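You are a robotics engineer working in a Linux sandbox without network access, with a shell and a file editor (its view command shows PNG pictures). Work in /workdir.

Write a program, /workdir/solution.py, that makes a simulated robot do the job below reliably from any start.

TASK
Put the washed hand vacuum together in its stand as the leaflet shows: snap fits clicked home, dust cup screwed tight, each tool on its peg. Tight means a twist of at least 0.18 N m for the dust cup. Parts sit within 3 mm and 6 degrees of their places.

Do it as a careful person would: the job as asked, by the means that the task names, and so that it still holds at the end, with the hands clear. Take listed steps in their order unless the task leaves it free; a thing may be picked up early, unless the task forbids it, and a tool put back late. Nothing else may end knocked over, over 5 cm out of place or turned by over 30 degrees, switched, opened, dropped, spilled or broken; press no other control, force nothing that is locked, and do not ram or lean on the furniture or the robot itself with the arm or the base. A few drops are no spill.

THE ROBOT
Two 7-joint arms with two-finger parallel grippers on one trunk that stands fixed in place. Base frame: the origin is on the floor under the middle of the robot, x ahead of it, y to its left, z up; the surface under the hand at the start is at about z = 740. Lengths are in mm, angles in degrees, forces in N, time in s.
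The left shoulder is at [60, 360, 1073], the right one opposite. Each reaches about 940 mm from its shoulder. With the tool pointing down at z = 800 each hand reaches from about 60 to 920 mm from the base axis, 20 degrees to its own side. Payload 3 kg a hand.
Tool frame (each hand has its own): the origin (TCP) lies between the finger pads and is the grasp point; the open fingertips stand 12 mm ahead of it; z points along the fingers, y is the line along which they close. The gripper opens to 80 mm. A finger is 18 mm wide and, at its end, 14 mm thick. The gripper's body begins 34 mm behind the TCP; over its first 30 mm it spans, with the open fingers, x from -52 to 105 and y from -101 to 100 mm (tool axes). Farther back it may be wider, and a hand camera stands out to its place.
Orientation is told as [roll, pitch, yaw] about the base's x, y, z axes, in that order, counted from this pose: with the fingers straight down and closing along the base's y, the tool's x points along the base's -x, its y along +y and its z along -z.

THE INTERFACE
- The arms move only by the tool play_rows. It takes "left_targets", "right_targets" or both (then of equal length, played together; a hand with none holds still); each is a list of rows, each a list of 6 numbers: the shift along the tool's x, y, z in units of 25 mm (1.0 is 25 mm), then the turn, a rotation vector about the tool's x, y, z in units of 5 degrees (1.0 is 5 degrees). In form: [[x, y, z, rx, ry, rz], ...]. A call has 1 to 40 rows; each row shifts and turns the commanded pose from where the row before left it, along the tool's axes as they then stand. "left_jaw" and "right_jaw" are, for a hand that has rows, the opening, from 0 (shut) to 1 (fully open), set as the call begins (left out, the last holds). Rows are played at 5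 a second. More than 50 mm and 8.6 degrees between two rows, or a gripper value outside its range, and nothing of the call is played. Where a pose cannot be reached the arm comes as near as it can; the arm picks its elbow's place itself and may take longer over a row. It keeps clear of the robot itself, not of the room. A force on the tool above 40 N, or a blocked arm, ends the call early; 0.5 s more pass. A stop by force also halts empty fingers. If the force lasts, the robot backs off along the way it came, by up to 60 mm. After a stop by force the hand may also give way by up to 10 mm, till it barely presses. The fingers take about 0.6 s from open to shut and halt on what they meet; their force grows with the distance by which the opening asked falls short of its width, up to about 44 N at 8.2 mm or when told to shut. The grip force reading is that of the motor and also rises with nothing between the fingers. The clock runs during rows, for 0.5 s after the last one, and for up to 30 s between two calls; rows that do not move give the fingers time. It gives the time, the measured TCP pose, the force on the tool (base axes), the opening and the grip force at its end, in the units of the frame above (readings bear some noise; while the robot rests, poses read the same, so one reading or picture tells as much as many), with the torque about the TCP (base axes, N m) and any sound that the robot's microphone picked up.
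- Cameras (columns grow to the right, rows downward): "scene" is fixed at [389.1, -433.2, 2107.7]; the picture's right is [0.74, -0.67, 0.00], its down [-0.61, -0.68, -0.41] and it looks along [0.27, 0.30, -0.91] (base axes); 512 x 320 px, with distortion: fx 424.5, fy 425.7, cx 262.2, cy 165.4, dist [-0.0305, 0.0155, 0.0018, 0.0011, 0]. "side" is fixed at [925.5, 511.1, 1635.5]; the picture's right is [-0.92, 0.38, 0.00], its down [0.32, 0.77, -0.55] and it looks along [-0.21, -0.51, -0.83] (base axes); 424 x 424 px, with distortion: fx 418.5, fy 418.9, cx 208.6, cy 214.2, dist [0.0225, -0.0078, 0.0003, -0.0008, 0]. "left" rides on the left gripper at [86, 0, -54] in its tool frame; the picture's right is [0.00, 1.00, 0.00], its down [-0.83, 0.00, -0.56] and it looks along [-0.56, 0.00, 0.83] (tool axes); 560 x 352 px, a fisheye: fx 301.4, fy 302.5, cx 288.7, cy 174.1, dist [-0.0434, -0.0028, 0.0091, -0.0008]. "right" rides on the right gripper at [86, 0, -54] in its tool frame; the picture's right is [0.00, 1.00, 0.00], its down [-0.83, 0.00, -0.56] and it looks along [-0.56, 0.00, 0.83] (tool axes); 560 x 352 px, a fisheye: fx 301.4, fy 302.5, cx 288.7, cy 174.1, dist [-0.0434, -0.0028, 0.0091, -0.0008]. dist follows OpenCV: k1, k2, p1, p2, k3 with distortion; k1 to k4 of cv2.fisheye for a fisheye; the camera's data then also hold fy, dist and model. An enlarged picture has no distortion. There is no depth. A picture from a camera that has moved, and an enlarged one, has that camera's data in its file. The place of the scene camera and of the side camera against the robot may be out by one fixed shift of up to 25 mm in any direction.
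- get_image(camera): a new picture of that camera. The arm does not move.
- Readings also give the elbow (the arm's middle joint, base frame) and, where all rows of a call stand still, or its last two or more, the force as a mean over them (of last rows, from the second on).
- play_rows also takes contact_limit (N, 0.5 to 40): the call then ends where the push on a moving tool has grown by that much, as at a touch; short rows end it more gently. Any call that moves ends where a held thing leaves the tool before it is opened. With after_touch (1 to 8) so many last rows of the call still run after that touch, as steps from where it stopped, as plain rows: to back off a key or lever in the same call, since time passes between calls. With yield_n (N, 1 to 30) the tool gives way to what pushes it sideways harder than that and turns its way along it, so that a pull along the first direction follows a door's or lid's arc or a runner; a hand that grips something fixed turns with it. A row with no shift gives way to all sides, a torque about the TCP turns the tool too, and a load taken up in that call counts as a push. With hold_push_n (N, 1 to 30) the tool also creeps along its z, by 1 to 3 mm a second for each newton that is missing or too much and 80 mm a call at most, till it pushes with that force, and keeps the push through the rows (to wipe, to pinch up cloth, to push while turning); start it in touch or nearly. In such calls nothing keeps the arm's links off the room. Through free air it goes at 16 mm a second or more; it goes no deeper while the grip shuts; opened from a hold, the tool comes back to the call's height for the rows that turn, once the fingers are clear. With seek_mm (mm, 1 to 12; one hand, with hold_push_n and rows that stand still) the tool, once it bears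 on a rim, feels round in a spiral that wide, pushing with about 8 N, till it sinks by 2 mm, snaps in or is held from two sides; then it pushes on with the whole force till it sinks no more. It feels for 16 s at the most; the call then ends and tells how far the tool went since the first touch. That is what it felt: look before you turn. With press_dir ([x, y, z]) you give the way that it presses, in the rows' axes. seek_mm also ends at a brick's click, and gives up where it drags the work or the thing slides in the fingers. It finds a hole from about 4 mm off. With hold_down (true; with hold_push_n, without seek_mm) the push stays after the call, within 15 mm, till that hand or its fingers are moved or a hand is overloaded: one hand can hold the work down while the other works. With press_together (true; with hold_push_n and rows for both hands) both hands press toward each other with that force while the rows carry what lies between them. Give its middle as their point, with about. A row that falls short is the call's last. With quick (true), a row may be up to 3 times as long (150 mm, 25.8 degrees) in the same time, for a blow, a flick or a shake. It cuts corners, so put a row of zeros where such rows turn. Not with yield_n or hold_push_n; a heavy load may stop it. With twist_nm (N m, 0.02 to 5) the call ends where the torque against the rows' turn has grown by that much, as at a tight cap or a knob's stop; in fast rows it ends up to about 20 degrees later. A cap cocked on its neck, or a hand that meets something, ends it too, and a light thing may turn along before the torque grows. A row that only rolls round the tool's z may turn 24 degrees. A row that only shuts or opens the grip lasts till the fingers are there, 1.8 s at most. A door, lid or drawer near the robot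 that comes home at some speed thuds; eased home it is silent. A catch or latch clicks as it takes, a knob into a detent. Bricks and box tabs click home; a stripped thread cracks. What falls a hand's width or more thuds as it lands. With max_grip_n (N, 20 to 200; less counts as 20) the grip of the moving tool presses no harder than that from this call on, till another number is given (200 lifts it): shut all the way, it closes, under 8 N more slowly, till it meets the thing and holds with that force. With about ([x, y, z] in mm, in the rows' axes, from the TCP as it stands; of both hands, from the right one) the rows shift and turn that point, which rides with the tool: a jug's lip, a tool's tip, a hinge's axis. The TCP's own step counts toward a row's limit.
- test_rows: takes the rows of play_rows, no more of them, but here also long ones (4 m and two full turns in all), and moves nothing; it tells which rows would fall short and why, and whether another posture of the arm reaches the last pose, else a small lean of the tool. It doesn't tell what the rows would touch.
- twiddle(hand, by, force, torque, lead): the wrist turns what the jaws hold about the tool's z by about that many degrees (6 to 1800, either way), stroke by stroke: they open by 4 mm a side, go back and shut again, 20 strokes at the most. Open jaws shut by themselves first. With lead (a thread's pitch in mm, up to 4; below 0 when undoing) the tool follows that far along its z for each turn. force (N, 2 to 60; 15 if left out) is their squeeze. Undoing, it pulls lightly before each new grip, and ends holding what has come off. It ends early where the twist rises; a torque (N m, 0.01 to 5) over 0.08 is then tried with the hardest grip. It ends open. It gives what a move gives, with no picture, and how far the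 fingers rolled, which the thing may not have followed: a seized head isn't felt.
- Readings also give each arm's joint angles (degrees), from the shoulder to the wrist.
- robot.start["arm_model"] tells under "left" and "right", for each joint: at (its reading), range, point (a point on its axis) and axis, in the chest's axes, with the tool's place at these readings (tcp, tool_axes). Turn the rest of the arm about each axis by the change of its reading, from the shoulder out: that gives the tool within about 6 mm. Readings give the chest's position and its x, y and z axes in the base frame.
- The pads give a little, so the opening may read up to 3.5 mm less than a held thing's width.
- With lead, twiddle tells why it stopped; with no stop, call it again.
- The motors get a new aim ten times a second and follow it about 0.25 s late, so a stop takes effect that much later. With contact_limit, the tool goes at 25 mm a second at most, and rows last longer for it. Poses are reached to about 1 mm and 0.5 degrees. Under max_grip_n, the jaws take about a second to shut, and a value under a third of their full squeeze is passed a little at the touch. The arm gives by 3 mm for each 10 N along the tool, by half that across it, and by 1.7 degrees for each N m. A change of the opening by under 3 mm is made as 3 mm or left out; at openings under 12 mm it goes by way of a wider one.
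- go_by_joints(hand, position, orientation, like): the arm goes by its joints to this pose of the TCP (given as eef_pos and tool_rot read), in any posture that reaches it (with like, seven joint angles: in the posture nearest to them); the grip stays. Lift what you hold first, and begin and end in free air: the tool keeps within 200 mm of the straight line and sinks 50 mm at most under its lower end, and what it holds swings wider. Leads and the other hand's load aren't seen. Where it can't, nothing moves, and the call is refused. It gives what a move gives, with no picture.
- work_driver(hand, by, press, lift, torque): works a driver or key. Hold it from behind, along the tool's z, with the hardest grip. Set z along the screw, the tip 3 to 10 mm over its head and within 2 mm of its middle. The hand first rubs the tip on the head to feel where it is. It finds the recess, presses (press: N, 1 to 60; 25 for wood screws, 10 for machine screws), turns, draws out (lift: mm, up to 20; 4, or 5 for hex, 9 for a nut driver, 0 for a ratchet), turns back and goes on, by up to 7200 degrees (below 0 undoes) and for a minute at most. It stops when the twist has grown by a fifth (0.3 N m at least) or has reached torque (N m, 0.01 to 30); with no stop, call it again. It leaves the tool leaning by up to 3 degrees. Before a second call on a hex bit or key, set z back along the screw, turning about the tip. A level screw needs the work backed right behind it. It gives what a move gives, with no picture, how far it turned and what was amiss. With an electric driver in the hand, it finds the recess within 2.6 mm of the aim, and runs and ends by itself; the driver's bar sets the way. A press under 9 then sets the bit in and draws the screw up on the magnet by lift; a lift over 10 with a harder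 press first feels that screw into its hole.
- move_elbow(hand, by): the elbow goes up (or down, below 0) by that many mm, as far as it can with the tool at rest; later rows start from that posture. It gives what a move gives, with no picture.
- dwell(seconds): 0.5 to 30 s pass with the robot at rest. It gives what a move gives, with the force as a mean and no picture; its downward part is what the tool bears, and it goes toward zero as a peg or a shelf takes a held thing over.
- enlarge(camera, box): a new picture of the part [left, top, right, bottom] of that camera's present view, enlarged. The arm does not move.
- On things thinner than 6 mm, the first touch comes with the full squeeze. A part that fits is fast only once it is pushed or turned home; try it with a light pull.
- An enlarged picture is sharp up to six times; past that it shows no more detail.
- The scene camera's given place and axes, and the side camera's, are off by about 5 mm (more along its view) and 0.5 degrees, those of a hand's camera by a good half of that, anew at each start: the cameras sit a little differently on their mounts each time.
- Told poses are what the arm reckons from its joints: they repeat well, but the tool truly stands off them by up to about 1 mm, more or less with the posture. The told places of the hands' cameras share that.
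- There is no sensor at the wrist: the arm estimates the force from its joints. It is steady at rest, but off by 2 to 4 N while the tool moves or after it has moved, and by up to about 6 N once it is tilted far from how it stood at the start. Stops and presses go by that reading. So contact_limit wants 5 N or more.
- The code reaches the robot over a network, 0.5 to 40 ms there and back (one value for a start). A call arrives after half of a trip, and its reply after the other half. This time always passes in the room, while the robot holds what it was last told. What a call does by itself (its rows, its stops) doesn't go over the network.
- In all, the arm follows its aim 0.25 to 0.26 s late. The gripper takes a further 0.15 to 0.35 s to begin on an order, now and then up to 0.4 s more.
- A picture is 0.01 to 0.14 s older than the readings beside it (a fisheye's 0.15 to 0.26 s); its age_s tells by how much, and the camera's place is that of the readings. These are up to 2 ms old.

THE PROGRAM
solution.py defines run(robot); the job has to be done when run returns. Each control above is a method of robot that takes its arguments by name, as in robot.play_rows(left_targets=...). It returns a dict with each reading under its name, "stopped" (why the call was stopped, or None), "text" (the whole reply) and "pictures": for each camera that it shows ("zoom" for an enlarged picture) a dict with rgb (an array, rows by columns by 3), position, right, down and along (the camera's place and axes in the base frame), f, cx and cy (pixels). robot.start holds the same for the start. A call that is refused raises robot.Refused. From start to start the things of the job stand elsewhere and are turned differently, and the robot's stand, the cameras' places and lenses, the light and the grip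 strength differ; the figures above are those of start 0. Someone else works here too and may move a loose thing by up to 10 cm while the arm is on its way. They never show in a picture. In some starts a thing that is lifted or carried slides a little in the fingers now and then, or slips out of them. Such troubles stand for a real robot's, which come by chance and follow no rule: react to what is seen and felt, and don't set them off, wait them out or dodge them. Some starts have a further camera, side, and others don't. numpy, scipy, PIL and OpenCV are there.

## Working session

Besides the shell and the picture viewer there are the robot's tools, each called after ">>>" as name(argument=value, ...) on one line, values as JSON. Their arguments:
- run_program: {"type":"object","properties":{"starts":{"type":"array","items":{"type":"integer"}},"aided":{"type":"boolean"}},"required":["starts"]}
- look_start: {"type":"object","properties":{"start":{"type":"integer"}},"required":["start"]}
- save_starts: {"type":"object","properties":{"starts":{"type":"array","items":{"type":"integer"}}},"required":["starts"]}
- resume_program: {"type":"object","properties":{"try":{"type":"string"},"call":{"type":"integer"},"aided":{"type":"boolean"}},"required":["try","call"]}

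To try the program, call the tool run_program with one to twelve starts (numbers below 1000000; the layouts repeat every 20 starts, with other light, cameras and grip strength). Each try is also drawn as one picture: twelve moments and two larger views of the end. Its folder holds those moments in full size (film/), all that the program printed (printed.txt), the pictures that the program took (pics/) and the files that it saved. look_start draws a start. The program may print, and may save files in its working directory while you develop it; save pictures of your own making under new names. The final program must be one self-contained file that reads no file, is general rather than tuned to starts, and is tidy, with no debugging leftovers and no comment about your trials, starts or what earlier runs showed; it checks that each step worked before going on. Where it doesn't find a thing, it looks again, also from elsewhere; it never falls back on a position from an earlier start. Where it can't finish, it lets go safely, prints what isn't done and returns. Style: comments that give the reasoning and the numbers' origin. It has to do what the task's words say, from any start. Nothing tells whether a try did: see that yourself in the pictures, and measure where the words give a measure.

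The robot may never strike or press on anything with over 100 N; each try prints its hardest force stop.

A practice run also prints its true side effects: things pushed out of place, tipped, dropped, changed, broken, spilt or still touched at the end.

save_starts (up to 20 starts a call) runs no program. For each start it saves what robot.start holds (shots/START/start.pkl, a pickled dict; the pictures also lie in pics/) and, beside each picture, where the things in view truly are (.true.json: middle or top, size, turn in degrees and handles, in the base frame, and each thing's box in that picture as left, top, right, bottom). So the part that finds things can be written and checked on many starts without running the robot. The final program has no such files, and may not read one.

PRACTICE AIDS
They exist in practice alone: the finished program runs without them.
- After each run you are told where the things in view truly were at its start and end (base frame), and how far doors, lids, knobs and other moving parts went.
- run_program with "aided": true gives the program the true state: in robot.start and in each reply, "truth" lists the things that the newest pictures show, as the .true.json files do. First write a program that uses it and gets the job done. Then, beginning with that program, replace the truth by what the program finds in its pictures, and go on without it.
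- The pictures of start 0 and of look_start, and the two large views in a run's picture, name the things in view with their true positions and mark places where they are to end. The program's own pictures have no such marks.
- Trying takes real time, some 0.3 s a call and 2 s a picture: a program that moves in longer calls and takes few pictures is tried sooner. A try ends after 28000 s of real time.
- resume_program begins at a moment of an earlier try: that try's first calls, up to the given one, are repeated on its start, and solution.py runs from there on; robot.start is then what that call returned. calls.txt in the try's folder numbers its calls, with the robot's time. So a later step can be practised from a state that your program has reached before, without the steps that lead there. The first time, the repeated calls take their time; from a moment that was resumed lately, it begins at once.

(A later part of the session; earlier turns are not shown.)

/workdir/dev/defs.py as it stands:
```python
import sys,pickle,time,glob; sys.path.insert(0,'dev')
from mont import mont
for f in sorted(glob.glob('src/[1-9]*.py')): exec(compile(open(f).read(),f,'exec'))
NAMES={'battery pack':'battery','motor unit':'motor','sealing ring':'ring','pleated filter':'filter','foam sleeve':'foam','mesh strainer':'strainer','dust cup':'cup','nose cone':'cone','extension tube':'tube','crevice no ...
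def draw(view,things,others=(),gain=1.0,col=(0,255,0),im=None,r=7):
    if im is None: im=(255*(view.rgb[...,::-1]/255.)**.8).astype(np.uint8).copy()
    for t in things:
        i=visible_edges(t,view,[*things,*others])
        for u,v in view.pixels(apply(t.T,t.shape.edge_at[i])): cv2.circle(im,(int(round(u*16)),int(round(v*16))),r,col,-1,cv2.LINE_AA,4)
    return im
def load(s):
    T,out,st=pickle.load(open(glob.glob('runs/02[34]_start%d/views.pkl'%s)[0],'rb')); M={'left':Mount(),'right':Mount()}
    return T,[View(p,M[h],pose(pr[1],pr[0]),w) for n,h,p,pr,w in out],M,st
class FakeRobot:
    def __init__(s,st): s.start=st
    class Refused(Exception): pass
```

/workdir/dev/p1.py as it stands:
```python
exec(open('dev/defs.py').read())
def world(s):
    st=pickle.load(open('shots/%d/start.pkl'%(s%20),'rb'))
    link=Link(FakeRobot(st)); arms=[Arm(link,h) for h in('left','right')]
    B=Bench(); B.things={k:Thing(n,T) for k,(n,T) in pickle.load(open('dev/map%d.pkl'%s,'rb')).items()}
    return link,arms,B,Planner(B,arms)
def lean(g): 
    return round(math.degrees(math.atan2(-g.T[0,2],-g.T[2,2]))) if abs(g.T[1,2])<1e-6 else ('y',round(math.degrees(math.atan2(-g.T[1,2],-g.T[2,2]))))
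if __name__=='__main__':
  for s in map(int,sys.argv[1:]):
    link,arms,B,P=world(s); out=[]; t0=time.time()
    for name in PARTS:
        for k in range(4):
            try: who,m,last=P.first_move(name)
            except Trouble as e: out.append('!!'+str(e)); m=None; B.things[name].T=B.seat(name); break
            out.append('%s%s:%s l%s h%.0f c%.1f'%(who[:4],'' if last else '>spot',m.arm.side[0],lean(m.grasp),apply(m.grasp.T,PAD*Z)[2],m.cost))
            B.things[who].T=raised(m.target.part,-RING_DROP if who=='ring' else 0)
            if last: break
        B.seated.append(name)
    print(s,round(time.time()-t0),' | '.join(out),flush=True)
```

```bash
cd /workdir && ls runs/045_start1006 runs/045_start1006/pics | head -120 | tr '\n' ' '; echo; sed -n 1,260p runs/045_start1006/calls.txt | awk '{printf "%s:%s ",$1,substr($4,1,4)}'; echo; cat dev/mont.py
```

```text
runs/045_start1006: calls.txt film film.png pics printed.txt solution.py  runs/045_start1006/pics: 000_left.json 000_left.png 000_right.json 000_right.png 000_scene.json 000_scene.png 000_side.json 000_side.png 008_left.json 008_left.png 012_left.json 012_left.png 017_left.json 017_left.png 022_left.json 022_left.png 025_left.json 025_left.png 030_left.json 030_left.png 040_right.json 040_right.png 044_right.json 044_right.png 048_right.json 048_right.png 053_right.json 053_right.png 057_right.json 057_right.png 062_right.json 062_right.png 066_zoom.json 066_zoom.png 071_zoom.json 071_zoom.png 075_zoom.json 075_zoom.png 082_zoom.json 082_zoom.png 087_zoom.json 087_zoom.png 090_zoom.json 090_zoom.png 094_zoom.json 094_zoom.png 097_zoom.json 097_zoom.png 101_zoom.json 101_zoom.png 104_zoom.json 104_zoom.png 110_zoom.json 110_zoom.png 113_zoom.json 113_zoom.png 119_zoom.json 119_zoom.png 122_zoom.json 122_zoom.png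 126_zoom.json 126_zoom.png 134_zoom.json 134_zoom.png 139_zoom.json 139_zoom.png 145_zoom.json 145_zoom.png 147_zoom.json 147_zoom.png 153_zoom.json 153_zoom.png 160_zoom.json 160_zoom.png 163_zoom.json 163_zoom.png 174_zoom.json 174_zoom.png 182_zoom.json 182_zoom.png 184_zoom.json 184_zoom.png 233_zoom.json 233_zoom.png 236_zoom.json 236_zoom.png 248_left.json 248_left.png 251_left.json 251_left.png 255_left.json 255_left.png 259_left.json 259_left.png 262_left.json 262_left.png 267_left.json 267_left.png 275_right.json 275_right.png 278_right.json 278_right.png 282_right.json 282_right.png 287_right.json 287_right.png 290_right.json 290_right.png 294_right.json 294_right.png 302_zoom.json 
1:go_b 2:play 3:play 4:go_b 5:go_b 6:play 7:get_ 8:go_b 9:play 10:get_ 11:go_b 12:go_b 13:play 14:get_ 15:go_b 16:go_b 17:play 18:get_ 19:go_b 20:play 21:get_ 22:go_b 23:go_b 24:play 25:get_ 26:go_b 27:go_b 28:play 29:play 30:go_b 31:go_b 32:play 33:get_ 34:go_b 35:play 36:get_ 37:go_b 38:go_b 39:play 40:get_ 41:go_b 42:go_b 43:play 44:get_ 45:go_b 46:play 47:get_ 48:go_b 49:go_b 50:play 51:get_ 52:go_b 53:play 54:enla 55:go_b 56:go_b 57:play 58:enla 59:go_b 60:go_b 61:play 62:enla 63:go_b 64:play 65:go_b 66:go_b 67:play 68:enla 69:go_b 70:go_b 71:play 72:enla 73:go_b 74:play 75:enla 76:go_b 77:play 78:enla 79:go_b 80:play 81:enla 82:go_b 83:play 84:enla 85:go_b 86:play 87:enla 88:play 89:go_b 90:go_b 91:play 92:enla 93:play 94:enla 95:play 96:play 97:play 98:play 99:enla 100:go_b 101:play 102:enla 103:play 104:play 105:enla 106:play 107:play 108:play 109:play 110:play 111:play 112:enla 113:go_b 114:go_b 115:play 116:enla 117:play 118:go_b 119:go_b 120:play 121:enla 122:play 123:enla 124:play 125:play 126:play 127:play 128:enla 129:go_b 130:go_b 131:go_b 132:go_b 133:play 134:enla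 135:play 136:play 137:enla 138:play 139:play 140:play 141:play 142:play 143:play 144:play 145:play 146:play 147:enla 148:play 149:go_b 150:go_b 151:go_b 152:go_b 153:play 154:enla 155:play 156:enla 157:play 158:play 159:play 160:play 161:play 162:play 163:play 164:play 165:play 166:play 167:play 168:play 169:play 170:play 171:play 172:play 173:play 174:play 175:play 176:play 177:play 178:play 179:play 180:play 181:play 182:play 183:play 184:play 185:play 186:play 187:play 188:play 189:play 190:play 191:play 192:play 193:play 194:play 195:play 196:play 197:play 198:play 199:enla 200:go_b 201:play 202:enla 203:play 204:play 205:go_b 206:go_b 207:go_b 208:play 209:play 210:go_b 211:go_b 212:play 213:get_ 214:go_b 215:play 216:get_ 217:go_b 218:go_b 219:play 220:get_ 221:go_b 222:go_b 223:play 224:get_ 225:go_b 226:play 227:get_ 228:go_b 229:go_b 230:play 231:get_ 232:go_b 233:go_b 234:play 235:play 236:go_b 237:go_b 238:play 239:get_ 240:go_b 241:play 242:get_ 243:go_b 244:go_b 245:play 246:get_ 247:go_b 248:go_b 249:play 250:get_ 251:go_b 252:play 253:get_ 254:go_b 255:go_b 256:play 257:get_ 258:go_b 259:go_b 260:play 
import sys, cv2, numpy as np
def mont(files,out,cols=2,scale=1.0,gain=1.0,label=True):
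    ims=[]
    for f in files:
        im=cv2.imread(f) if isinstance(f,str) else f
        im=np.clip(im.astype(np.float32)*gain,0,255).astype(np.uint8)
        if scale!=1: im=cv2.resize(im,None,fx=scale,fy=scale,interpolation=cv2.INTER_CUBIC if scale>1 else cv2.INTER_AREA)
        if label and isinstance(f,str): cv2.putText(im,'/'.join(f.split('/')[-3::2]),(3,12),0,0.4,(0,255,255),1)
        ims.append(im)
    h=max(i.shape[0] for i in ims); w=max(i.shape[1] for i in ims)
    rows=(len(ims)+cols-1)//cols
    M=np.zeros((rows*h,cols*w,3),np.uint8)
    for k,i in enumerate(ims): M[k//cols*h:k//cols*h+i.shape[0],k%cols*w:k%cols*w+i.shape[1]]=i
    cv2.imwrite(out,M)
if __name__=='__main__':
    mont(sys.argv[5:],sys.argv[1],int(sys.argv[2]),float(sys.argv[3]),float(sys.argv[4]))
```

View /workdir/runs/045_start1006/film.png

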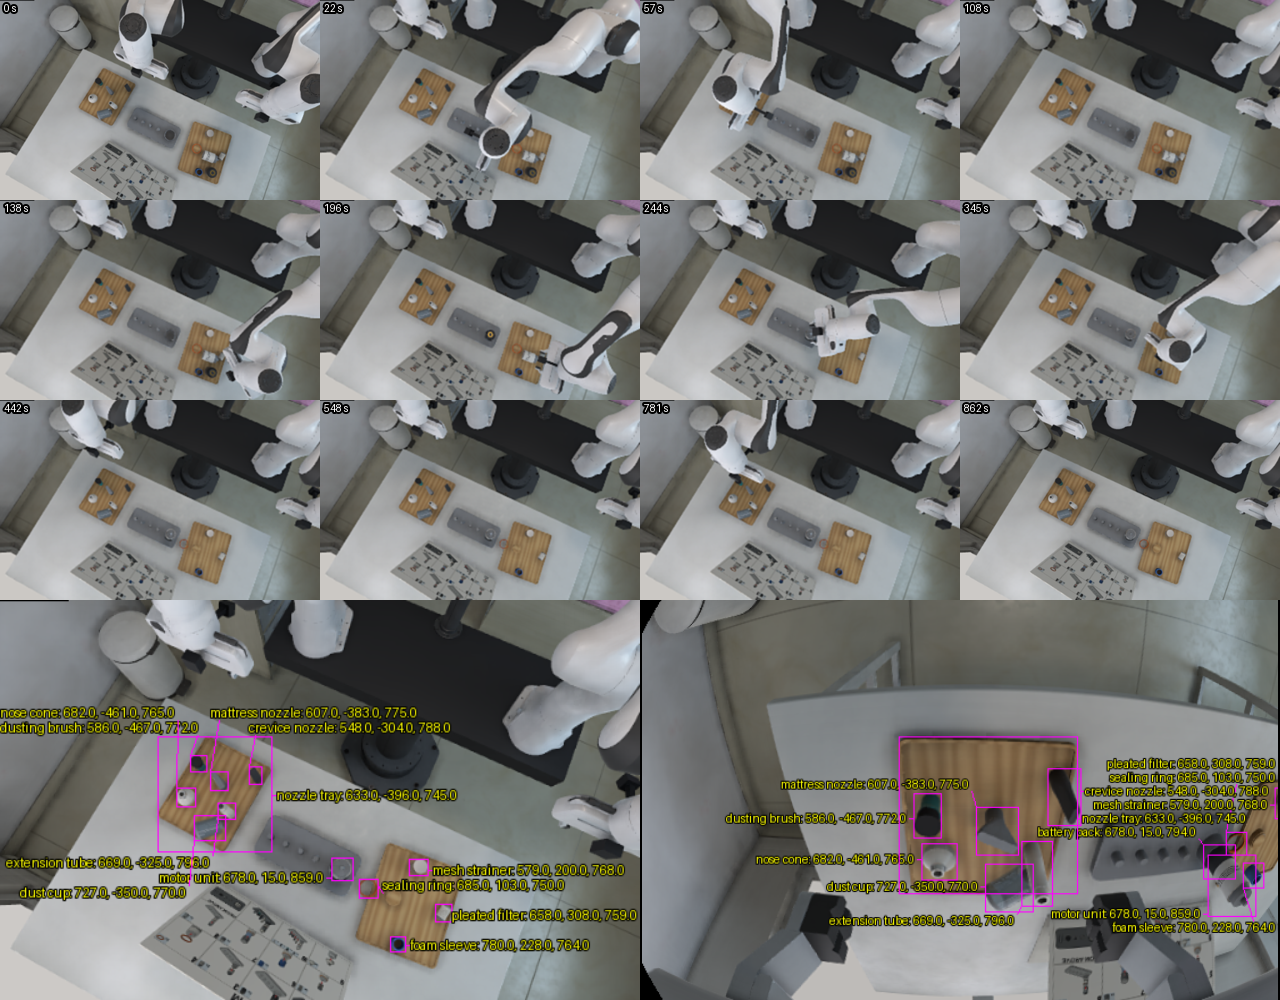

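```bash
cd /workdir && ls runs/045_start1006/pics/*.png | sed -n 58,80p | xargs -n1 basename | tr '\n' ' '; p=runs/045_start1006/pics; python dev/mont.py /tmp/m.png 3 0.6 1.3 $p/184_zoom.png $p/233_zoom.png $p/236_zoom.png $(ls $p/*zoom.png | awk -F/ '$4>"300"' | head -3); cat dev/p3.py; cat $p/302_zoom.json; ls runs/045_start1000/pics/*.png | xargs -n1 basename | head -90| tr '\n' ' '
```

```text
316_left.png 319_left.png 323_left.png 327_left.png 330_left.png 335_left.png 343_right.png 346_right.png 350_right.png 355_right.png 358_right.png 362_right.png 373_left.png 376_left.png 380_left.png 384_left.png 387_left.png 391_left.png 400_right.png 403_right.png 407_right.png 411_right.png 414_right.png exec(open('dev/p1.py').read().split("if __name__")[0])
def load(start,state):
    link,arms,B,P=world(start)
    n,things,seated,mounts,tight=pickle.load(open('runs/'+state,'rb'))
    B.things={k:Thing(*v) for k,v in things.items()}; B.seated=list(seated); B.screwed=tight[1]
    return link,arms,B,P
if __name__=='__main__':
    link,arms,B,P=load(100,'037_start20/state1257.pkl')
    t=B.things['tube']; print(t.centre,t.axis,[(n,round(o.distance(t.skin).min(),1)) for n,o in B.things.items()])
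    def tr():
        t0=time.time()
        try: m=P.first_move('tube'); print(m.name,m.to_seat,m.cost,m.grasp.T[:3,2:].T.round(2),time.time()-t0)
        except Trouble as e: print(e,time.time()-t0)
    tr()
    del B.things['mattress']; tr()
    del B.things['brush']; tr()
{"position": [537.5, 155.9, 972.9], "right": [0.3373, 0.9414, 0.0023], "down": [0.7789, -0.2803, 0.561], "along": [0.5288, -0.1874, -0.8278], "f": 1843.3, "cx": 271.6, "cy": 280.6, "age_s": 0.161}000_left.png 000_right.png 000_scene.png 000_side.png 009_left.png 012_left.png 017_left.png 022_left.png 025_left.png 030_left.png 039_right.png 043_right.png 048_right.png 053_right.png 056_right.png 061_right.png 067_zoom.png 072_zoom.png 076_zoom.png 080_zoom.png 086_zoom.png 090_zoom.png 094_zoom.png 104_zoom.png 107_zoom.png 110_zoom.png 114_zoom.png 118_zoom.png 122_zoom.png 125_zoom.png 130_zoom.png 134_zoom.png 137_zoom.png 143_zoom.png 146_zoom.png 149_zoom.png 157_zoom.png 162_zoom.png 175_left.png 178_left.png 182_left.png 187_left.png 190_left.png 194_left.png 203_right.png 206_right.png 211_right.png 215_right.png 218_right.png 222_right.png 231_zoom.png 237_zoom.png 241_zoom.png 247_zoom.png 250_zoom.png 255_zoom.png 269_left.png 272_left.png 277_left.png 281_left.png 284_left.png 288_left.png 297_right.png 300_right.png 304_right.png 308_right.png 312_right.png 316_right.png 320_zoom.png 323_zoom.png 328_zoom.png 336_zoom.png 340_zoom.png 347_left.png 351_left.png 354_left.png 357_left.png 361_left.png 364_left.png 368_left.png 376_right.png 380_right.png 383_right.png 386_right.png 390_right.png 394_right.png 397_right.png 408_left.png 411_left.png 415_left.png xargs: basename: terminated by signal 13
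```

View /tmp/m.png

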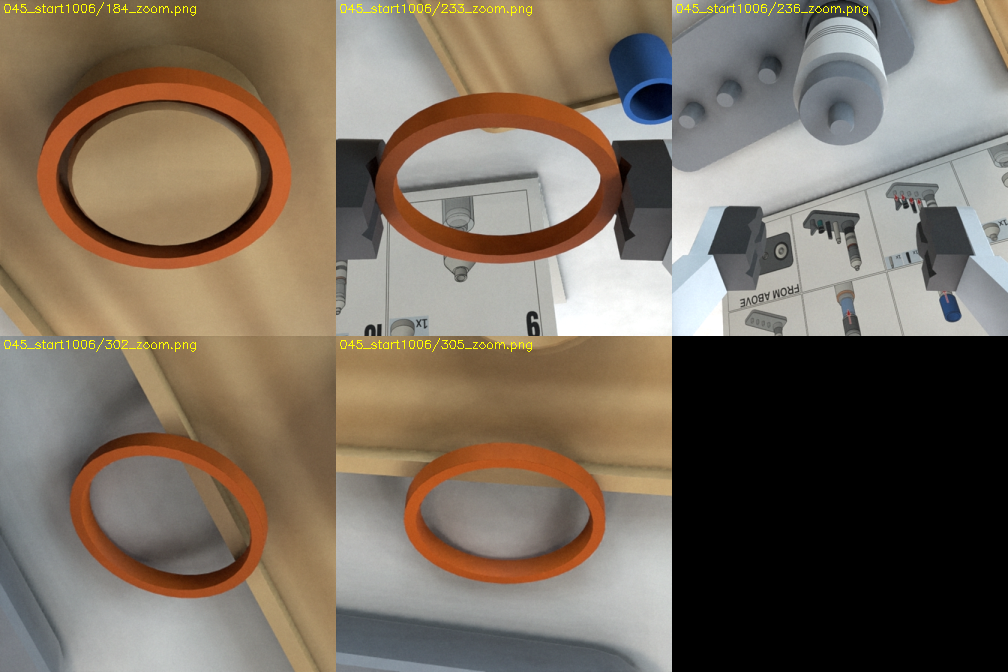

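View /workdir/runs/045_start1000/film.png

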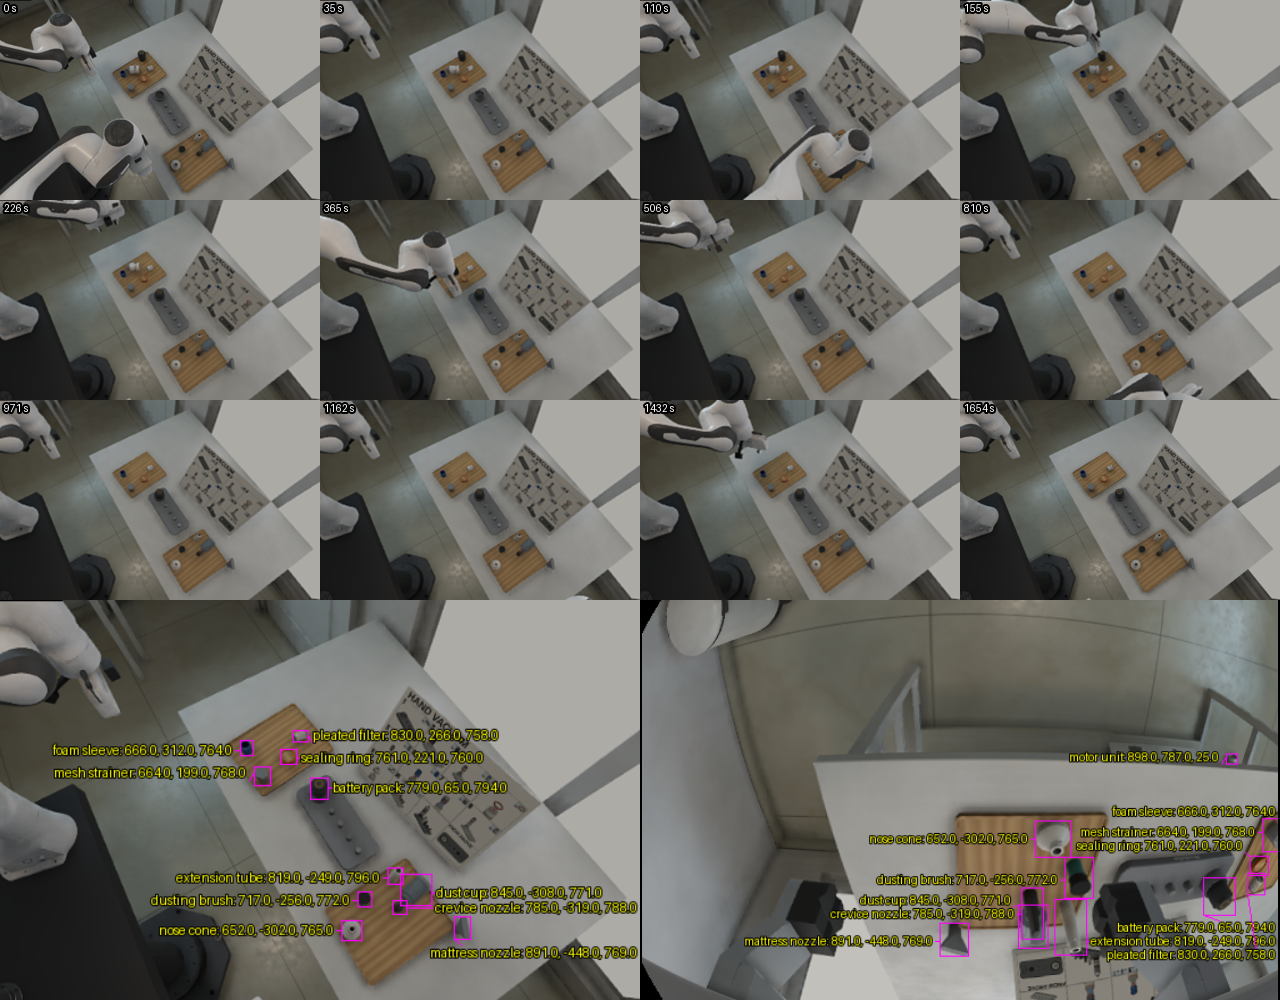

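```bash
cd /workdir && sed -n 185,235p runs/045_start1000/calls.txt | awk '{printf "%s:%s:%s ",$1,$2,substr($4,1,4)}'; echo; p=runs/045_start1000/pics; python dev/mont.py /tmp/m.png 3 0.6 1.5 $p/241_zoom.png $p/247_zoom.png $p/250_zoom.png $p/255_zoom.png $p/269_left.png $p/272_left.png; for n in 247 250 255; do cat $p/${n}_zoom.json; echo; done; cat dev/p1.py | head -30; grep -l "slipped" runs/*/log.txt | wc -l
```

```text
185:269.8:play 186:269.8:get_ 187:271.6:go_b 188:272.7:play 189:272.7:get_ 190:274.6:go_b 191:276.4:go_b 192:277.6:play 193:277.6:get_ 194:291.5:go_b 195:292.7:go_b 196:293.8:play 197:295.1:go_b 198:297.2:go_b 199:299.2:go_b 200:300.4:play 201:300.4:enla 202:302.9:go_b 203:305.0:go_b 204:307.1:go_b 205:308.3:play 206:308.3:enla 207:310.5:go_b 208:312.4:go_b 209:313.5:play 210:313.5:enla 211:318.2:play 212:319.0:go_b 213:320.4:go_b 214:322.0:go_b 215:323.1:play 216:323.1:enla 217:328.4:play 218:328.4:enla 219:331.4:play 220:333.1:play 221:335.6:play 222:337.9:play 223:338.0:enla 224:339.8:go_b 225:341.8:go_b 226:343.1:play 227:344.8:play 228:346.2:go_b 229:347.7:go_b 230:349.2:go_b 231:350.4:play 232:352.3:play 233:354.1:go_b 234:355.9:go_b 235:357.0:play 
{"position": [643.3, 378.4, 907.8], "right": [0.492, 0.8585, -0.1444], "down": [0.4328, -0.0973, 0.8962], "along": [0.7553, -0.5035, -0.4195], "f": 925.8, "cx": 170.6, "cy": 646.2, "age_s": 0.178}
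{"position": [641.9, 379.0, 809.6], "right": [0.4919, 0.8586, -0.144], "down": [0.433, -0.0979, 0.896], "along": [0.7553, -0.5031, -0.4199], "f": 837.8, "cx": 264.0, "cy": 204.0, "age_s": 0.172}
{"position": [641.6, 378.7, 907.6], "right": [0.4872, 0.8603, -0.1504], "down": [0.4373, -0.0912, 0.8946], "along": [0.7559, -0.5017, -0.4206], "f": 808.2, "cx": 308.3, "cy": -16.1, "age_s": 0.193}
exec(open('dev/defs.py').read())
def world(s):
    st=pickle.load(open('shots/%d/start.pkl'%(s%20),'rb'))
    link=Link(FakeRobot(st)); arms=[Arm(link,h) for h in('left','right')]
    B=Bench(); B.things={k:Thing(n,T) for k,(n,T) in pickle.load(open('dev/map%d.pkl'%s,'rb')).items()}
    return link,arms,B,Planner(B,arms)
def lean(g): 
    return round(math.degrees(math.atan2(-g.T[0,2],-g.T[2,2]))) if abs(g.T[1,2])<1e-6 else ('y',round(math.degrees(math.atan2(-g.T[1,2],-g.T[2,2]))))
if __name__=='__main__':
  for s in map(int,sys.argv[1:]):
    link,arms,B,P=world(s); out=[]; t0=time.time()
    for name in PARTS:
        for k in range(4):
            try: who,m,last=P.first_move(name)
            except Trouble as e: out.append('!!'+str(e)); m=None; B.things[name].T=B.seat(name); break
            out.append('%s%s:%s l%s h%.0f c%.1f'%(who[:4],'' if last else '>spot',m.arm.side[0],lean(m.grasp),apply(m.grasp.T,PAD*Z)[2],m.cost))
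            B.things[who].T=raised(m.target.part,-RING_DROP if who=='ring' else 0)
            if last: break
        B.seated.append(name)
    print(s,round(time.time()-t0),' | '.join(out),flush=True)
27
```

View /tmp/m.png

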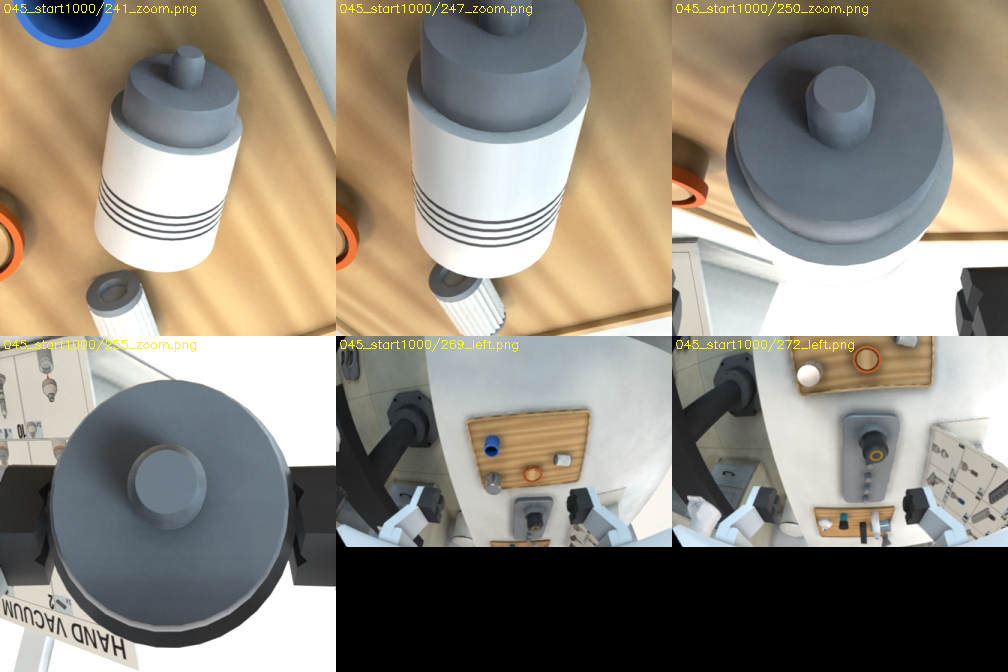

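```bash
cd /workdir && cat > solution.py <<'E'
def run(robot):
    print('\n'.join(l for l in robot.start['text'].split('\n') if not l.startswith(('right','chest'))))
E
grep -h -B3 -A14 ">> take ring" runs/03[68]*/log.txt runs/040*/log.txt | grep -c . ; for f in runs/03[678]*/log.txt runs/04[0-4]*/log.txt; do python - $f <<'E'
import sys,re
L=open(sys.argv[1]).read().split('\n')
for i,l in enumerate(L):
    if l.startswith('>> take ring'):
        j=next((k for k in range(i+1,len(L)) if L[k].startswith(('>>','!!'))),len(L))
        seg=[x for x in L[i:j] if ' w ' in x]
        n=sum(' n4 ' in x for x in seg)
        k=next((k for k in range(j+1,len(L)) if L[k].startswith(('>>','!!'))),len(L)-1)
        after=[x.split(' w ')[1].split()[:2] for x in L[j:k] if ' w ' in x]
        print(sys.argv[1][5:-8],'pinches',n//2,[x.split(' w ')[1].split()[:2] for x in seg[-3:]],after[:2],L[k][:60])
E
done
```

```text
417
036_start20 pinches 1 [['48.4', '0.6'], ['48.4', '0.1'], ['48.4', '0.4']] [['48.4', '0.3'], ['48.4', '0.2']] >> secure ring left cpu 90
036_start31 pinches 2 [['49.0', '1.3'], ['49.0', '1.5'], ['49.0', '1.8']] [['49.0', '1.3'], ['49.0', '1.7']] >> secure ring left cpu 49
036_start35 pinches 7 [['48.2', '0.7'], ['48.2', '0.8'], ['48.0', '0.0']] [] !! TROUBLE in install the ring isn't in the fingers as it sh
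036_start35 pinches 3 [['48.5', '1.4'], ['48.2', '0.8'], ['48.2', '1.6']] [['48.2', '0.8'], ['48.2', '1.4']] >> secure ring left cpu 101
036_start38 pinches 3 [['48.4', '1.3'], ['48.4', '1.7'], ['48.4', '1.3']] [['48.4', '1.2'], ['48.4', '1.0']] >> secure ring left cpu 106
037_start20 pinches 3 [['48.6', '0.6'], ['48.6', '0.3'], ['48.6', '0.9']] [['48.6', '0.4'], ['48.6', '0.6']] >> secure ring left cpu 72
037_start35 pinches 6 [['48.2', '0.6'], ['48.2', '0.4'], ['48.2', '0.3']] [['48.2', '0.6'], ['48.2', '0.4']] >> secure ring left cpu 72
038_start40 pinches 7 [['48.4', '0.6'], ['48.4', '0.1'], ['48.4', '0.4']] [['48.4', '0.4'], ['48.4', '0.1']] >> secure ring left cpu 103
038_start44 pinches 1 [['48.8', '0.5'], ['48.8', '0.7'], ['48.8', '0.1']] [['48.8', '0.2'], ['48.8', '0.5']] >> secure ring left cpu 90
038_start49 pinches 7 [['48.8', '0.5'], ['48.8', '0.8'], ['48.8', '0.1']] [['48.8', '0.1'], ['48.8', '0.7']] >> secure ring left cpu 69
038_start51 pinches 13 [['47.5', '0.9'], ['47.5', '0.7'], ['47.5', '0.5']] [['47.5', '1.0'], ['47.5', '1.1']] >> secure ring left cpu 82
038_start55 pinches 5 [['48.4', '0.7'], ['48.4', '0.2'], ['48.4', '0.4']] [['48.4', '0.8'], ['48.4', '0.6']] >> secure ring left cpu 89
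038_start57 pinches 9 [['47.8', '0.7'], ['47.8', '0.5'], ['47.8', '0.7']] [['47.8', '0.7'], ['47.8', '0.4']] >> secure ring left cpu 97
038_start58 pinches 3 [['48.5', '1.0'], ['48.5', '1.1'], ['48.5', '1.0']] [['48.5', '0.4'], ['48.5', '1.6']] >> secure ring left cpu 107
040_start201 pinches 1 [['49.0', '0.9'], ['49.0', '0.1'], ['49.0', '0.6']] [['49.0', '0.7'], ['49.0', '0.3']] >> secure ring left cpu 69
040_start222 pinches 7 [['48.6', '0.5'], ['48.6', '0.8'], ['48.6', '0.7']] [['48.6', '0.8'], ['48.6', '0.2']] >> secure ring left cpu 89
040_start245 pinches 6 [['47.5', '0.4'], ['47.5', '0.9'], ['47.5', '0.3']] [['47.5', '0.1'], ['47.5', '0.2']] >> secure ring left cpu 56
040_start266 pinches 5 [['49.0', '0.5'], ['49.0', '0.7'], ['49.0', '0.5']] [['49.0', '0.2'], ['49.0', '0.3']] >> secure ring left cpu 62
040_start287 pinches 1 [['49.0', '0.5'], ['49.0', '0.5'], ['49.0', '0.9']] [['49.0', '0.3'], ['49.0', '0.5']] >> secure ring left cpu 82
040_start308 pinches 8 [['47.4', '0.9'], ['47.4', '1.3'], ['47.4', '1.1']] [['47.4', '1.2'], ['47.4', '1.3']] >> secure ring left cpu 64
040_start330 pinches 10 [['47.3', '0.4'], ['47.3', '0.0'], ['47.3', '0.0']] [['47.3', '0.4'], ['47.3', '0.3']] >> secure ring left cpu 80
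040_start43 pinches 3 [['47.9', '0.7'], ['47.9', '0.6'], ['47.9', '0.7']] [['47.9', '0.4'], ['47.9', '0.1']] >> secure ring left cpu 92
040_start56 pinches 9 [['48.4', '0.7'], ['48.4', '0.3'], ['48.4', '0.6']] [['48.4', '0.7'], ['48.4', '0.6']] >> secure ring left cpu 78
040_start59 pinches 9 [['47.4', '1.4'], ['47.4', '1.0'], ['47.4', '1.6']] [['47.4', '1.5'], ['47.4', '1.4']] >> secure ring left cpu 130
042_start412 pinches 7 [['47.3', '0.8'], ['47.3', '0.2'], ['47.3', '0.4']] [['47.3', '0.4'], ['47.3', '0.2']] >> secure ring left cpu 57
042_start433 pinches 7 [['52.1', '0.0'], ['52.1', '0.2'], ['0.0', '24.5']] [] !! TROUBLE in install the ring slipped out of the fingers
042_start433 pinches 14 [['47.5', '0.6'], ['47.5', '0.1'], ['47.5', '0.7']] [['47.5', '0.5'], ['47.5', '0.2']] >> secure ring left cpu 89
042_start454 pinches 2 [['48.6', '0.6'], ['48.6', '1.1'], ['48.6', '0.7']] [['48.6', '1.2'], ['48.6', '0.8']] >> secure ring left cpu 85
042_start461 pinches 1 [['48.8', '0.6'], ['48.8', '0.3'], ['48.8', '0.1']] [['48.8', '0.3'], ['48.8', '0.1']] >> secure ring left cpu 63
042_start483 pinches 12 [['47.7', '0.5'], ['47.7', '0.1'], ['47.7', '0.1']] [] !! TROUBLE in install the ring isn't in the fingers as it sh
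042_start483 pinches 1 [['49.0', '0.6'], ['49.0', '0.0'], ['49.0', '0.5']] [['49.0', '0.4'], ['49.0', '0.3']] >> secure ring left cpu 273
042_start505 pinches 6 [['47.5', '0.8'], ['47.5', '0.6'], ['47.5', '0.1']] [['47.5', '0.1'], ['47.5', '0.2']] >> secure ring left cpu 68
042_start557 pinches 7 [['48.0', '0.4'], ['48.0', '0.1'], ['48.0', '0.0']] [['48.0', '0.8'], ['48.0', '0.5']] >> secure ring left cpu 95
043_start529 pinches 7 [['48.6', '0.6'], ['48.6', '0.5'], ['48.6', '0.7']] [['48.6', '0.8'], ['48.6', '0.7']] >> secure ring left cpu 78
```

>>> resume_program(try="045_start1006", call=198)

```text
start 1006: the program ran to its end; ended at 345 s after 0 calls; force stops 0; side effects: vac seal is still touched; picture: runs/046_start1006/film.png
truly, at the start (base frame, mm): battery pack middle [754.0, 281.0, 780.0], turned -85.0 degrees; sealing ring middle [678.0, 173.0, 760.0], turned -85.0 degrees; foam sleeve middle [780.0, 228.0, 764.0], turned 94.0 degrees; mesh strainer middle [579.0, 200.0, 768.0], turned 0.0 degrees; extension tube middle [669.0, -325.0, 796.0], turned -95.0 degrees; crevice nozzle middle [548.0, -304.0, 788.0], turned -15.0 degrees; dusting brush middle [586.0, -467.0, 772.0], turned 102.0 degrees; mattress nozzle middle [607.0, -383.0, 775.0], turned 151.0 degrees; motor unit middle [688.0, 256.0, 771.0], turned 5.0 degrees; pleated filter middle [658.0, 308.0, 758.0], turned -100.0 degrees; dust cup middle [727.0, -350.0, 770.0], turned -106.0 degrees; nose cone middle [682.0, -461.0, 765.0], turned -136.0 degrees; vacuum stand middle [678.0, -80.0, 763.0], turned -90.0 degrees; vacuum parts tray middle [674.0, 223.0, 751.0], turned -85.0 degrees; nozzle tray middle [633.0, -396.0, 745.0], turned -92.0 degrees
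truly, at the end (base frame, mm): battery pack middle [678.0, 15.0, 794.0], turned -100.0 degrees; sealing ring middle [678.0, 173.0, 890.0], turned -85.0 degrees; foam sleeve middle [780.0, 228.0, 764.0], turned 94.0 degrees; mesh strainer middle [579.0, 200.0, 768.0], turned 0.0 degrees; extension tube middle [669.0, -325.0, 796.0], turned -95.0 degrees; crevice nozzle middle [548.0, -304.0, 788.0], turned -15.0 degrees; dusting brush middle [586.0, -467.0, 772.0], turned 102.0 degrees; mattress nozzle middle [607.0, -383.0, 775.0], turned 151.0 degrees; motor unit middle [678.0, 15.0, 859.0], turned 155.0 degrees; pleated filter middle [658.0, 308.0, 759.0], turned -100.0 degrees; dust cup middle [727.0, -350.0, 770.0], turned -106.0 degrees; nose cone middle [682.0, -461.0, 765.0], turned -136.0 degrees; vacuum parts tray middle [674.0, 223.0, 751.0], turned -85.0 degrees; vacuum stand middle [678.0, -80.0, 763.0], turned -90.0 degrees; vacuum leaflet middle [954.0, -67.0, 873.0], turned -94.0 degrees; nozzle tray middle [633.0, -396.0, 745.0], turned -92.0 degrees
clock: 345.4
left_eef_pos: [677.9, 173.2, 895.5]
left_tool_rot: [-0.1, 0.5, -14.9]
left_wrist_force: [-0.8, -0.5, 0.7]
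left_mean force: [-0.92, -0.25, 0.75]
left_torque: [0.2, -0.25, 0.01]
left_gripper_width: 48.3
left_grip_force: 0.1
left_joint angles: [15.5, 29.0, 1.5, 104.8, -0.9, 46.7, 2.5]
left_elbow: [277.1, 297.9, 1309.0]
left joints allow a turn about the tool's z of: [240.0, -150.0]
```

>>> resume_program(try="045_start1006", call=200)

```text
start 1006: the program ran to its end; ended at 347 s after 0 calls; force stops 0; side effects: vac seal is still touched; picture: runs/047_start1006/film.png
truly, at the start (base frame, mm): battery pack middle [754.0, 281.0, 780.0], turned -85.0 degrees; sealing ring middle [678.0, 173.0, 760.0], turned -85.0 degrees; foam sleeve middle [780.0, 228.0, 764.0], turned 94.0 degrees; mesh strainer middle [579.0, 200.0, 768.0], turned 0.0 degrees; extension tube middle [669.0, -325.0, 796.0], turned -95.0 degrees; crevice nozzle middle [548.0, -304.0, 788.0], turned -15.0 degrees; dusting brush middle [586.0, -467.0, 772.0], turned 102.0 degrees; mattress nozzle middle [607.0, -383.0, 775.0], turned 151.0 degrees; motor unit middle [688.0, 256.0, 771.0], turned 5.0 degrees; pleated filter middle [658.0, 308.0, 758.0], turned -100.0 degrees; dust cup middle [727.0, -350.0, 770.0], turned -106.0 degrees; nose cone middle [682.0, -461.0, 765.0], turned -136.0 degrees; vacuum stand middle [678.0, -80.0, 763.0], turned -90.0 degrees; vacuum parts tray middle [674.0, 223.0, 751.0], turned -85.0 degrees; nozzle tray middle [633.0, -396.0, 745.0], turned -92.0 degrees
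truly, at the end (base frame, mm): battery pack middle [678.0, 15.0, 794.0], turned -100.0 degrees; sealing ring middle [678.0, 16.0, 957.0], turned -101.0 degrees; foam sleeve middle [780.0, 228.0, 764.0], turned 94.0 degrees; mesh strainer middle [579.0, 200.0, 768.0], turned 0.0 degrees; extension tube middle [669.0, -325.0, 796.0], turned -95.0 degrees; crevice nozzle middle [548.0, -304.0, 788.0], turned -15.0 degrees; dusting brush middle [586.0, -467.0, 772.0], turned 102.0 degrees; mattress nozzle middle [607.0, -383.0, 775.0], turned 151.0 degrees; motor unit middle [678.0, 15.0, 859.0], turned 155.0 degrees; pleated filter middle [658.0, 308.0, 759.0], turned -100.0 degrees; dust cup middle [727.0, -350.0, 770.0], turned -106.0 degrees; nose cone middle [682.0, -461.0, 765.0], turned -136.0 degrees; vacuum stand middle [678.0, -80.0, 763.0], turned -90.0 degrees; vacuum parts tray middle [674.0, 223.0, 751.0], turned -85.0 degrees; vacuum leaflet middle [954.0, -67.0, 873.0], turned -94.0 degrees; nozzle tray middle [633.0, -396.0, 745.0], turned -92.0 degrees
clock: 346.9
left_eef_pos: [677.3, 15.7, 962.6]
left_tool_rot: [-0.1, 0.6, -30.4]
left_wrist_force: [-1.5, 0.5, 0.7]
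left_torque: [-0.02, -0.04, -0.17]
left_gripper_width: 48.3
left_grip_force: 0.8
left_joint angles: [23.8, 34.5, 6.8, 85.1, -4.3, 61.3, 1.1]
left_elbow: [281.9, 252.0, 1286.9]
```

>>> resume_program(try="045_start1006", call=201)

```text
start 1006: the program ran to its end; ended at 348 s after 0 calls; force stops 0; side effects: vac seal is still touched; picture: runs/048_start1006/film.png
truly, at the start (base frame, mm): battery pack middle [754.0, 281.0, 780.0], turned -85.0 degrees; sealing ring middle [678.0, 173.0, 760.0], turned -85.0 degrees; foam sleeve middle [780.0, 228.0, 764.0], turned 94.0 degrees; mesh strainer middle [579.0, 200.0, 768.0], turned 0.0 degrees; extension tube middle [669.0, -325.0, 796.0], turned -95.0 degrees; crevice nozzle middle [548.0, -304.0, 788.0], turned -15.0 degrees; dusting brush middle [586.0, -467.0, 772.0], turned 102.0 degrees; mattress nozzle middle [607.0, -383.0, 775.0], turned 151.0 degrees; motor unit middle [688.0, 256.0, 771.0], turned 5.0 degrees; pleated filter middle [658.0, 308.0, 758.0], turned -100.0 degrees; dust cup middle [727.0, -350.0, 770.0], turned -106.0 degrees; nose cone middle [682.0, -461.0, 765.0], turned -136.0 degrees; vacuum stand middle [678.0, -80.0, 763.0], turned -90.0 degrees; vacuum parts tray middle [674.0, 223.0, 751.0], turned -85.0 degrees; nozzle tray middle [633.0, -396.0, 745.0], turned -92.0 degrees
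truly, at the end (base frame, mm): battery pack middle [678.0, 15.0, 794.0], turned -100.0 degrees; sealing ring middle [678.0, 16.0, 958.0], turned -101.0 degrees; foam sleeve middle [780.0, 228.0, 764.0], turned 94.0 degrees; mesh strainer middle [579.0, 200.0, 768.0], turned 0.0 degrees; extension tube middle [669.0, -325.0, 796.0], turned -95.0 degrees; crevice nozzle middle [548.0, -304.0, 788.0], turned -15.0 degrees; dusting brush middle [586.0, -467.0, 772.0], turned 102.0 degrees; mattress nozzle middle [607.0, -383.0, 775.0], turned 151.0 degrees; motor unit middle [678.0, 15.0, 859.0], turned 155.0 degrees; pleated filter middle [658.0, 308.0, 759.0], turned -100.0 degrees; dust cup middle [727.0, -350.0, 770.0], turned -106.0 degrees; nose cone middle [682.0, -461.0, 765.0], turned -136.0 degrees; vacuum stand middle [678.0, -80.0, 763.0], turned -90.0 degrees; vacuum parts tray middle [674.0, 223.0, 751.0], turned -85.0 degrees; vacuum leaflet middle [954.0, -67.0, 873.0], turned -94.0 degrees; nozzle tray middle [633.0, -396.0, 745.0], turned -92.0 degrees
clock: 348.1
left_eef_pos: [677.3, 16.0, 963.4]
left_tool_rot: [-0.1, 0.6, -30.3]
left_wrist_force: [-1.7, 0.5, 0.7]
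left_mean force: [-1.65, 0.48, 0.73]
left_torque: [-0.06, -0.18, -0.17]
left_gripper_width: 48.3
left_grip_force: 0.1
left_joint angles: [23.7, 34.4, 6.8, 85.1, -4.2, 61.3, 1.1]
left_elbow: [281.1, 251.9, 1287.0]
left joints allow a turn about the tool's z of: [230.0, -130.0]
```

```bash
cd /workdir && cat dev/chaos.py; cat dev/defs.py; grep -B8 -m1 "TROUBLE in take the ring" runs/036_start35/log.txt | cut -c1-220
```

```text
# ---- chaos: drop each part once ----
_rng=[None]; _dropped=set()
def _drop(arm):
    arm.jaws(arm.opening+_rng[0].uniform(3.2,6)); arm.play([Arm.STILL]*4); arm.jaws(0,max_grip_n=GRIP)
    _log('## CHAOS drop',arm.held,_r(arm.T[:3,3])); _dropped.add(arm.held)
    arm.must_go_on('left the tool')
_reach=Arm.reach; _hop=Arm.hop; _plan={}
def _mode(arm):
    if _rng[0] is None: _rng[0]=np.random.default_rng(int(abs(arm.link.robot.start['left_eef_pos'][0])*10+abs(arm.link.robot.start['right_eef_pos'][1])*1000)+CHAOS_SEED)
    if arm.held not in _plan: _plan[arm.held]='none' if _rng[0].random()>CHAOS_P or arm.held not in CHAOS_PARTS else 'lift' if _rng[0].random()<0.75 else 'carry'
    return None if arm.held in _dropped else _plan[arm.held]
def _creach(self,goal,**o):
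    if self.held and _mode(self)=='lift' and goal[2,3]-self.aim[2,3]>60 and not o:
        _reach(self,between(self.aim,goal,_rng[0].uniform(0.5,1))); _drop(self)
    return _reach(self,goal,**o)
def _chop(self,goal,posture):
    if self.held and _mode(self)=='carry':
        j=self.joints+(posture-self.joints)*_rng[0].uniform(0.3,1); _hop(self,self.chain.forward(j[None])[0][0],j); _drop(self)
    return _hop(self,goal,posture)
Arm.reach=_creach; Arm.hop=_chop
CHAOS_SEED=1; CHAOS_P=0.35; CHAOS_PARTS=list(PARTS); TRIES=4
import sys,pickle,time,glob; sys.path.insert(0,'dev')
from mont import mont
for f in sorted(glob.glob('src/[1-9]*.py')): exec(compile(open(f).read(),f,'exec'))
NAMES={'battery pack':'battery','motor unit':'motor','sealing ring':'ring','pleated filter':'filter','foam sleeve':'foam','mesh strainer':'strainer','dust cup':'cup','nose cone':'cone','extension tube':'tube','crevice nozzle':'crevice','dusting brush':'brush','mattress nozzle':'mattress','vacuum stand':'stand','vacuum parts tray':'tray','nozzle tray':'tray'}
def draw(view,things,others=(),gain=1.0,col=(0,255,0),im=None,r=7):
    if im is None: im=(255*(view.rgb[...,::-1]/255.)**.8).astype(np.uint8).copy()
    for t in things:
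        i=visible_edges(t,view,[*things,*others])
        for u,v in view.pixels(apply(t.T,t.shape.edge_at[i])): cv2.circle(im,(int(round(u*16)),int(round(v*16))),r,col,-1,cv2.LINE_AA,4)
    return im
def load(s):
    T,out,st=pickle.load(open(glob.glob('runs/02[34]_start%d/views.pkl'%s)[0],'rb')); M={'left':Mount(),'right':Mount()}
    return T,[View(p,M[h],pose(pr[1],pr[0]),w) for n,h,p,pr,w in out],M,st
class FakeRobot:
    def __init__(s,st): s.start=st
    class Refused(Exception): pass
255 play l n10 [706.5, 319.1, 776.5] [0.0, 0.2, 0.1] F [1.0, 0.3, -3.2] Tz 0.19 w 48.2 0.8 
256 play l n9 [705.8, 319.1, 893.0] [0.0, 0.0, 0.1] F [0.5, 2.8, -1.4] Tz 0.0 w 48.0 0.0 
   fit 44 ring share 0.16 at [705.4, 319.1, 890.2] tilt 0.8 moved [-0.4, 0.0, 0.2] 0.8 deg | truth [707.0, 320.0, 760.0] 0 err [-1.6, -0.9, 130.2]
   fit 45 ring share 0.18 at [705.7, 319.3, 889.9] tilt 16.6 moved [0.9, 0.2, 0.0] 3.4 deg | truth [707.0, 320.0, 760.0] 0 err [-1.3, -0.7, 129.9]
   fit 46 ring share 0.11 at [707.2, 318.7, 888.9] tilt 20.1 moved [0.4, -0.4, -0.9] 0.2 deg | truth [707.0, 320.0, 760.0] 0 err [0.2, -1.3, 128.9]
   fit 47 ring share 0.12 at [706.1, 319.1, 880.4] tilt 1.3 moved [0.3, 0.0, 0.4] 1.3 deg | truth [707.0, 320.0, 760.0] 0 err [-0.9, -0.9, 120.4]
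   fit 48 ring share 0.12 at [704.0, 319.8, 880.6] tilt 21.3 moved [-0.8, 0.7, 0.7] 1.3 deg | truth [707.0, 320.0, 760.0] 0 err [-3.0, -0.2, 120.6]
   fit 49 ring share 0.13 at [706.8, 319.1, 879.9] tilt 19.9 moved [-0.0, 0.0, 0.1] 0.2 deg | truth [707.0, 320.0, 760.0] 0 err [-0.2, -0.9, 119.9]
!! TROUBLE in take the ring isn't in the fingers as it should be
```

>>> resume_program(try="045_start1000", call=226)

```text
start 1000: the program ran to its end; ended at 343 s after 0 calls; force stops 0; side effects: vac motor on the floor; picture: runs/049_start1000/film.png
truly, at the start (base frame, mm): battery pack middle [825.0, 357.0, 780.0], turned 67.0 degrees; sealing ring middle [761.0, 221.0, 760.0], turned -84.0 degrees; foam sleeve middle [666.0, 312.0, 764.0], turned -84.0 degrees; mesh strainer middle [664.0, 199.0, 768.0], turned -160.0 degrees; extension tube middle [819.0, -249.0, 796.0], turned -167.0 degrees; crevice nozzle middle [785.0, -319.0, 788.0], turned -13.0 degrees; dusting brush middle [717.0, -256.0, 772.0], turned 91.0 degrees; mattress nozzle middle [891.0, -448.0, 769.0], turned -29.0 degrees; motor unit middle [728.0, 305.0, 770.0], turned 150.0 degrees; pleated filter middle [830.0, 263.0, 758.0], turned -5.0 degrees; dust cup middle [845.0, -308.0, 771.0], turned 98.0 degrees; nose cone middle [652.0, -302.0, 765.0], turned -91.0 degrees; vacuum parts tray middle [756.0, 271.0, 751.0], turned -84.0 degrees; nozzle tray middle [753.0, -330.0, 745.0], turned -90.0 degrees; vacuum stand middle [778.0, -30.0, 763.0], turned -90.0 degrees
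truly, at the end (base frame, mm): battery pack middle [779.0, 65.0, 794.0], turned 38.0 degrees; sealing ring middle [761.0, 221.0, 760.0], turned -84.0 degrees; foam sleeve middle [666.0, 312.0, 764.0], turned -84.0 degrees; mesh strainer middle [664.0, 199.0, 768.0], turned -160.0 degrees; extension tube middle [819.0, -249.0, 796.0], turned -167.0 degrees; crevice nozzle middle [785.0, -319.0, 788.0], turned -13.0 degrees; dusting brush middle [717.0, -256.0, 772.0], turned 91.0 degrees; mattress nozzle middle [891.0, -448.0, 769.0], turned -29.0 degrees; motor unit middle [983.0, 594.0, 33.0], turned -62.0 degrees; pleated filter middle [830.0, 266.0, 758.0], turned 83.0 degrees; dust cup middle [845.0, -308.0, 771.0], turned 98.0 degrees; nose cone middle [652.0, -302.0, 765.0], turned -91.0 degrees; vacuum parts tray middle [756.0, 271.0, 751.0], turned -84.0 degrees
clock: 343.1
left_eef_pos: [887.0, 418.5, 1037.4]
left_tool_rot: [-52.1, 27.2, 90.3]
left_wrist_force: [0.5, 1.2, 0.7]
left_mean force: [0.54, 1.14, -0.05]
left_torque: [-0.16, 0.14, -0.3]
left_gripper_width: 0.0
left_grip_force: 12.1
left_joint angles: [-23.5, 40.9, 27.9, 85.1, 51.0, 8.8, 46.0]
left_elbow: [315.9, 428.8, 1263.9]
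heard: thud, thud
```

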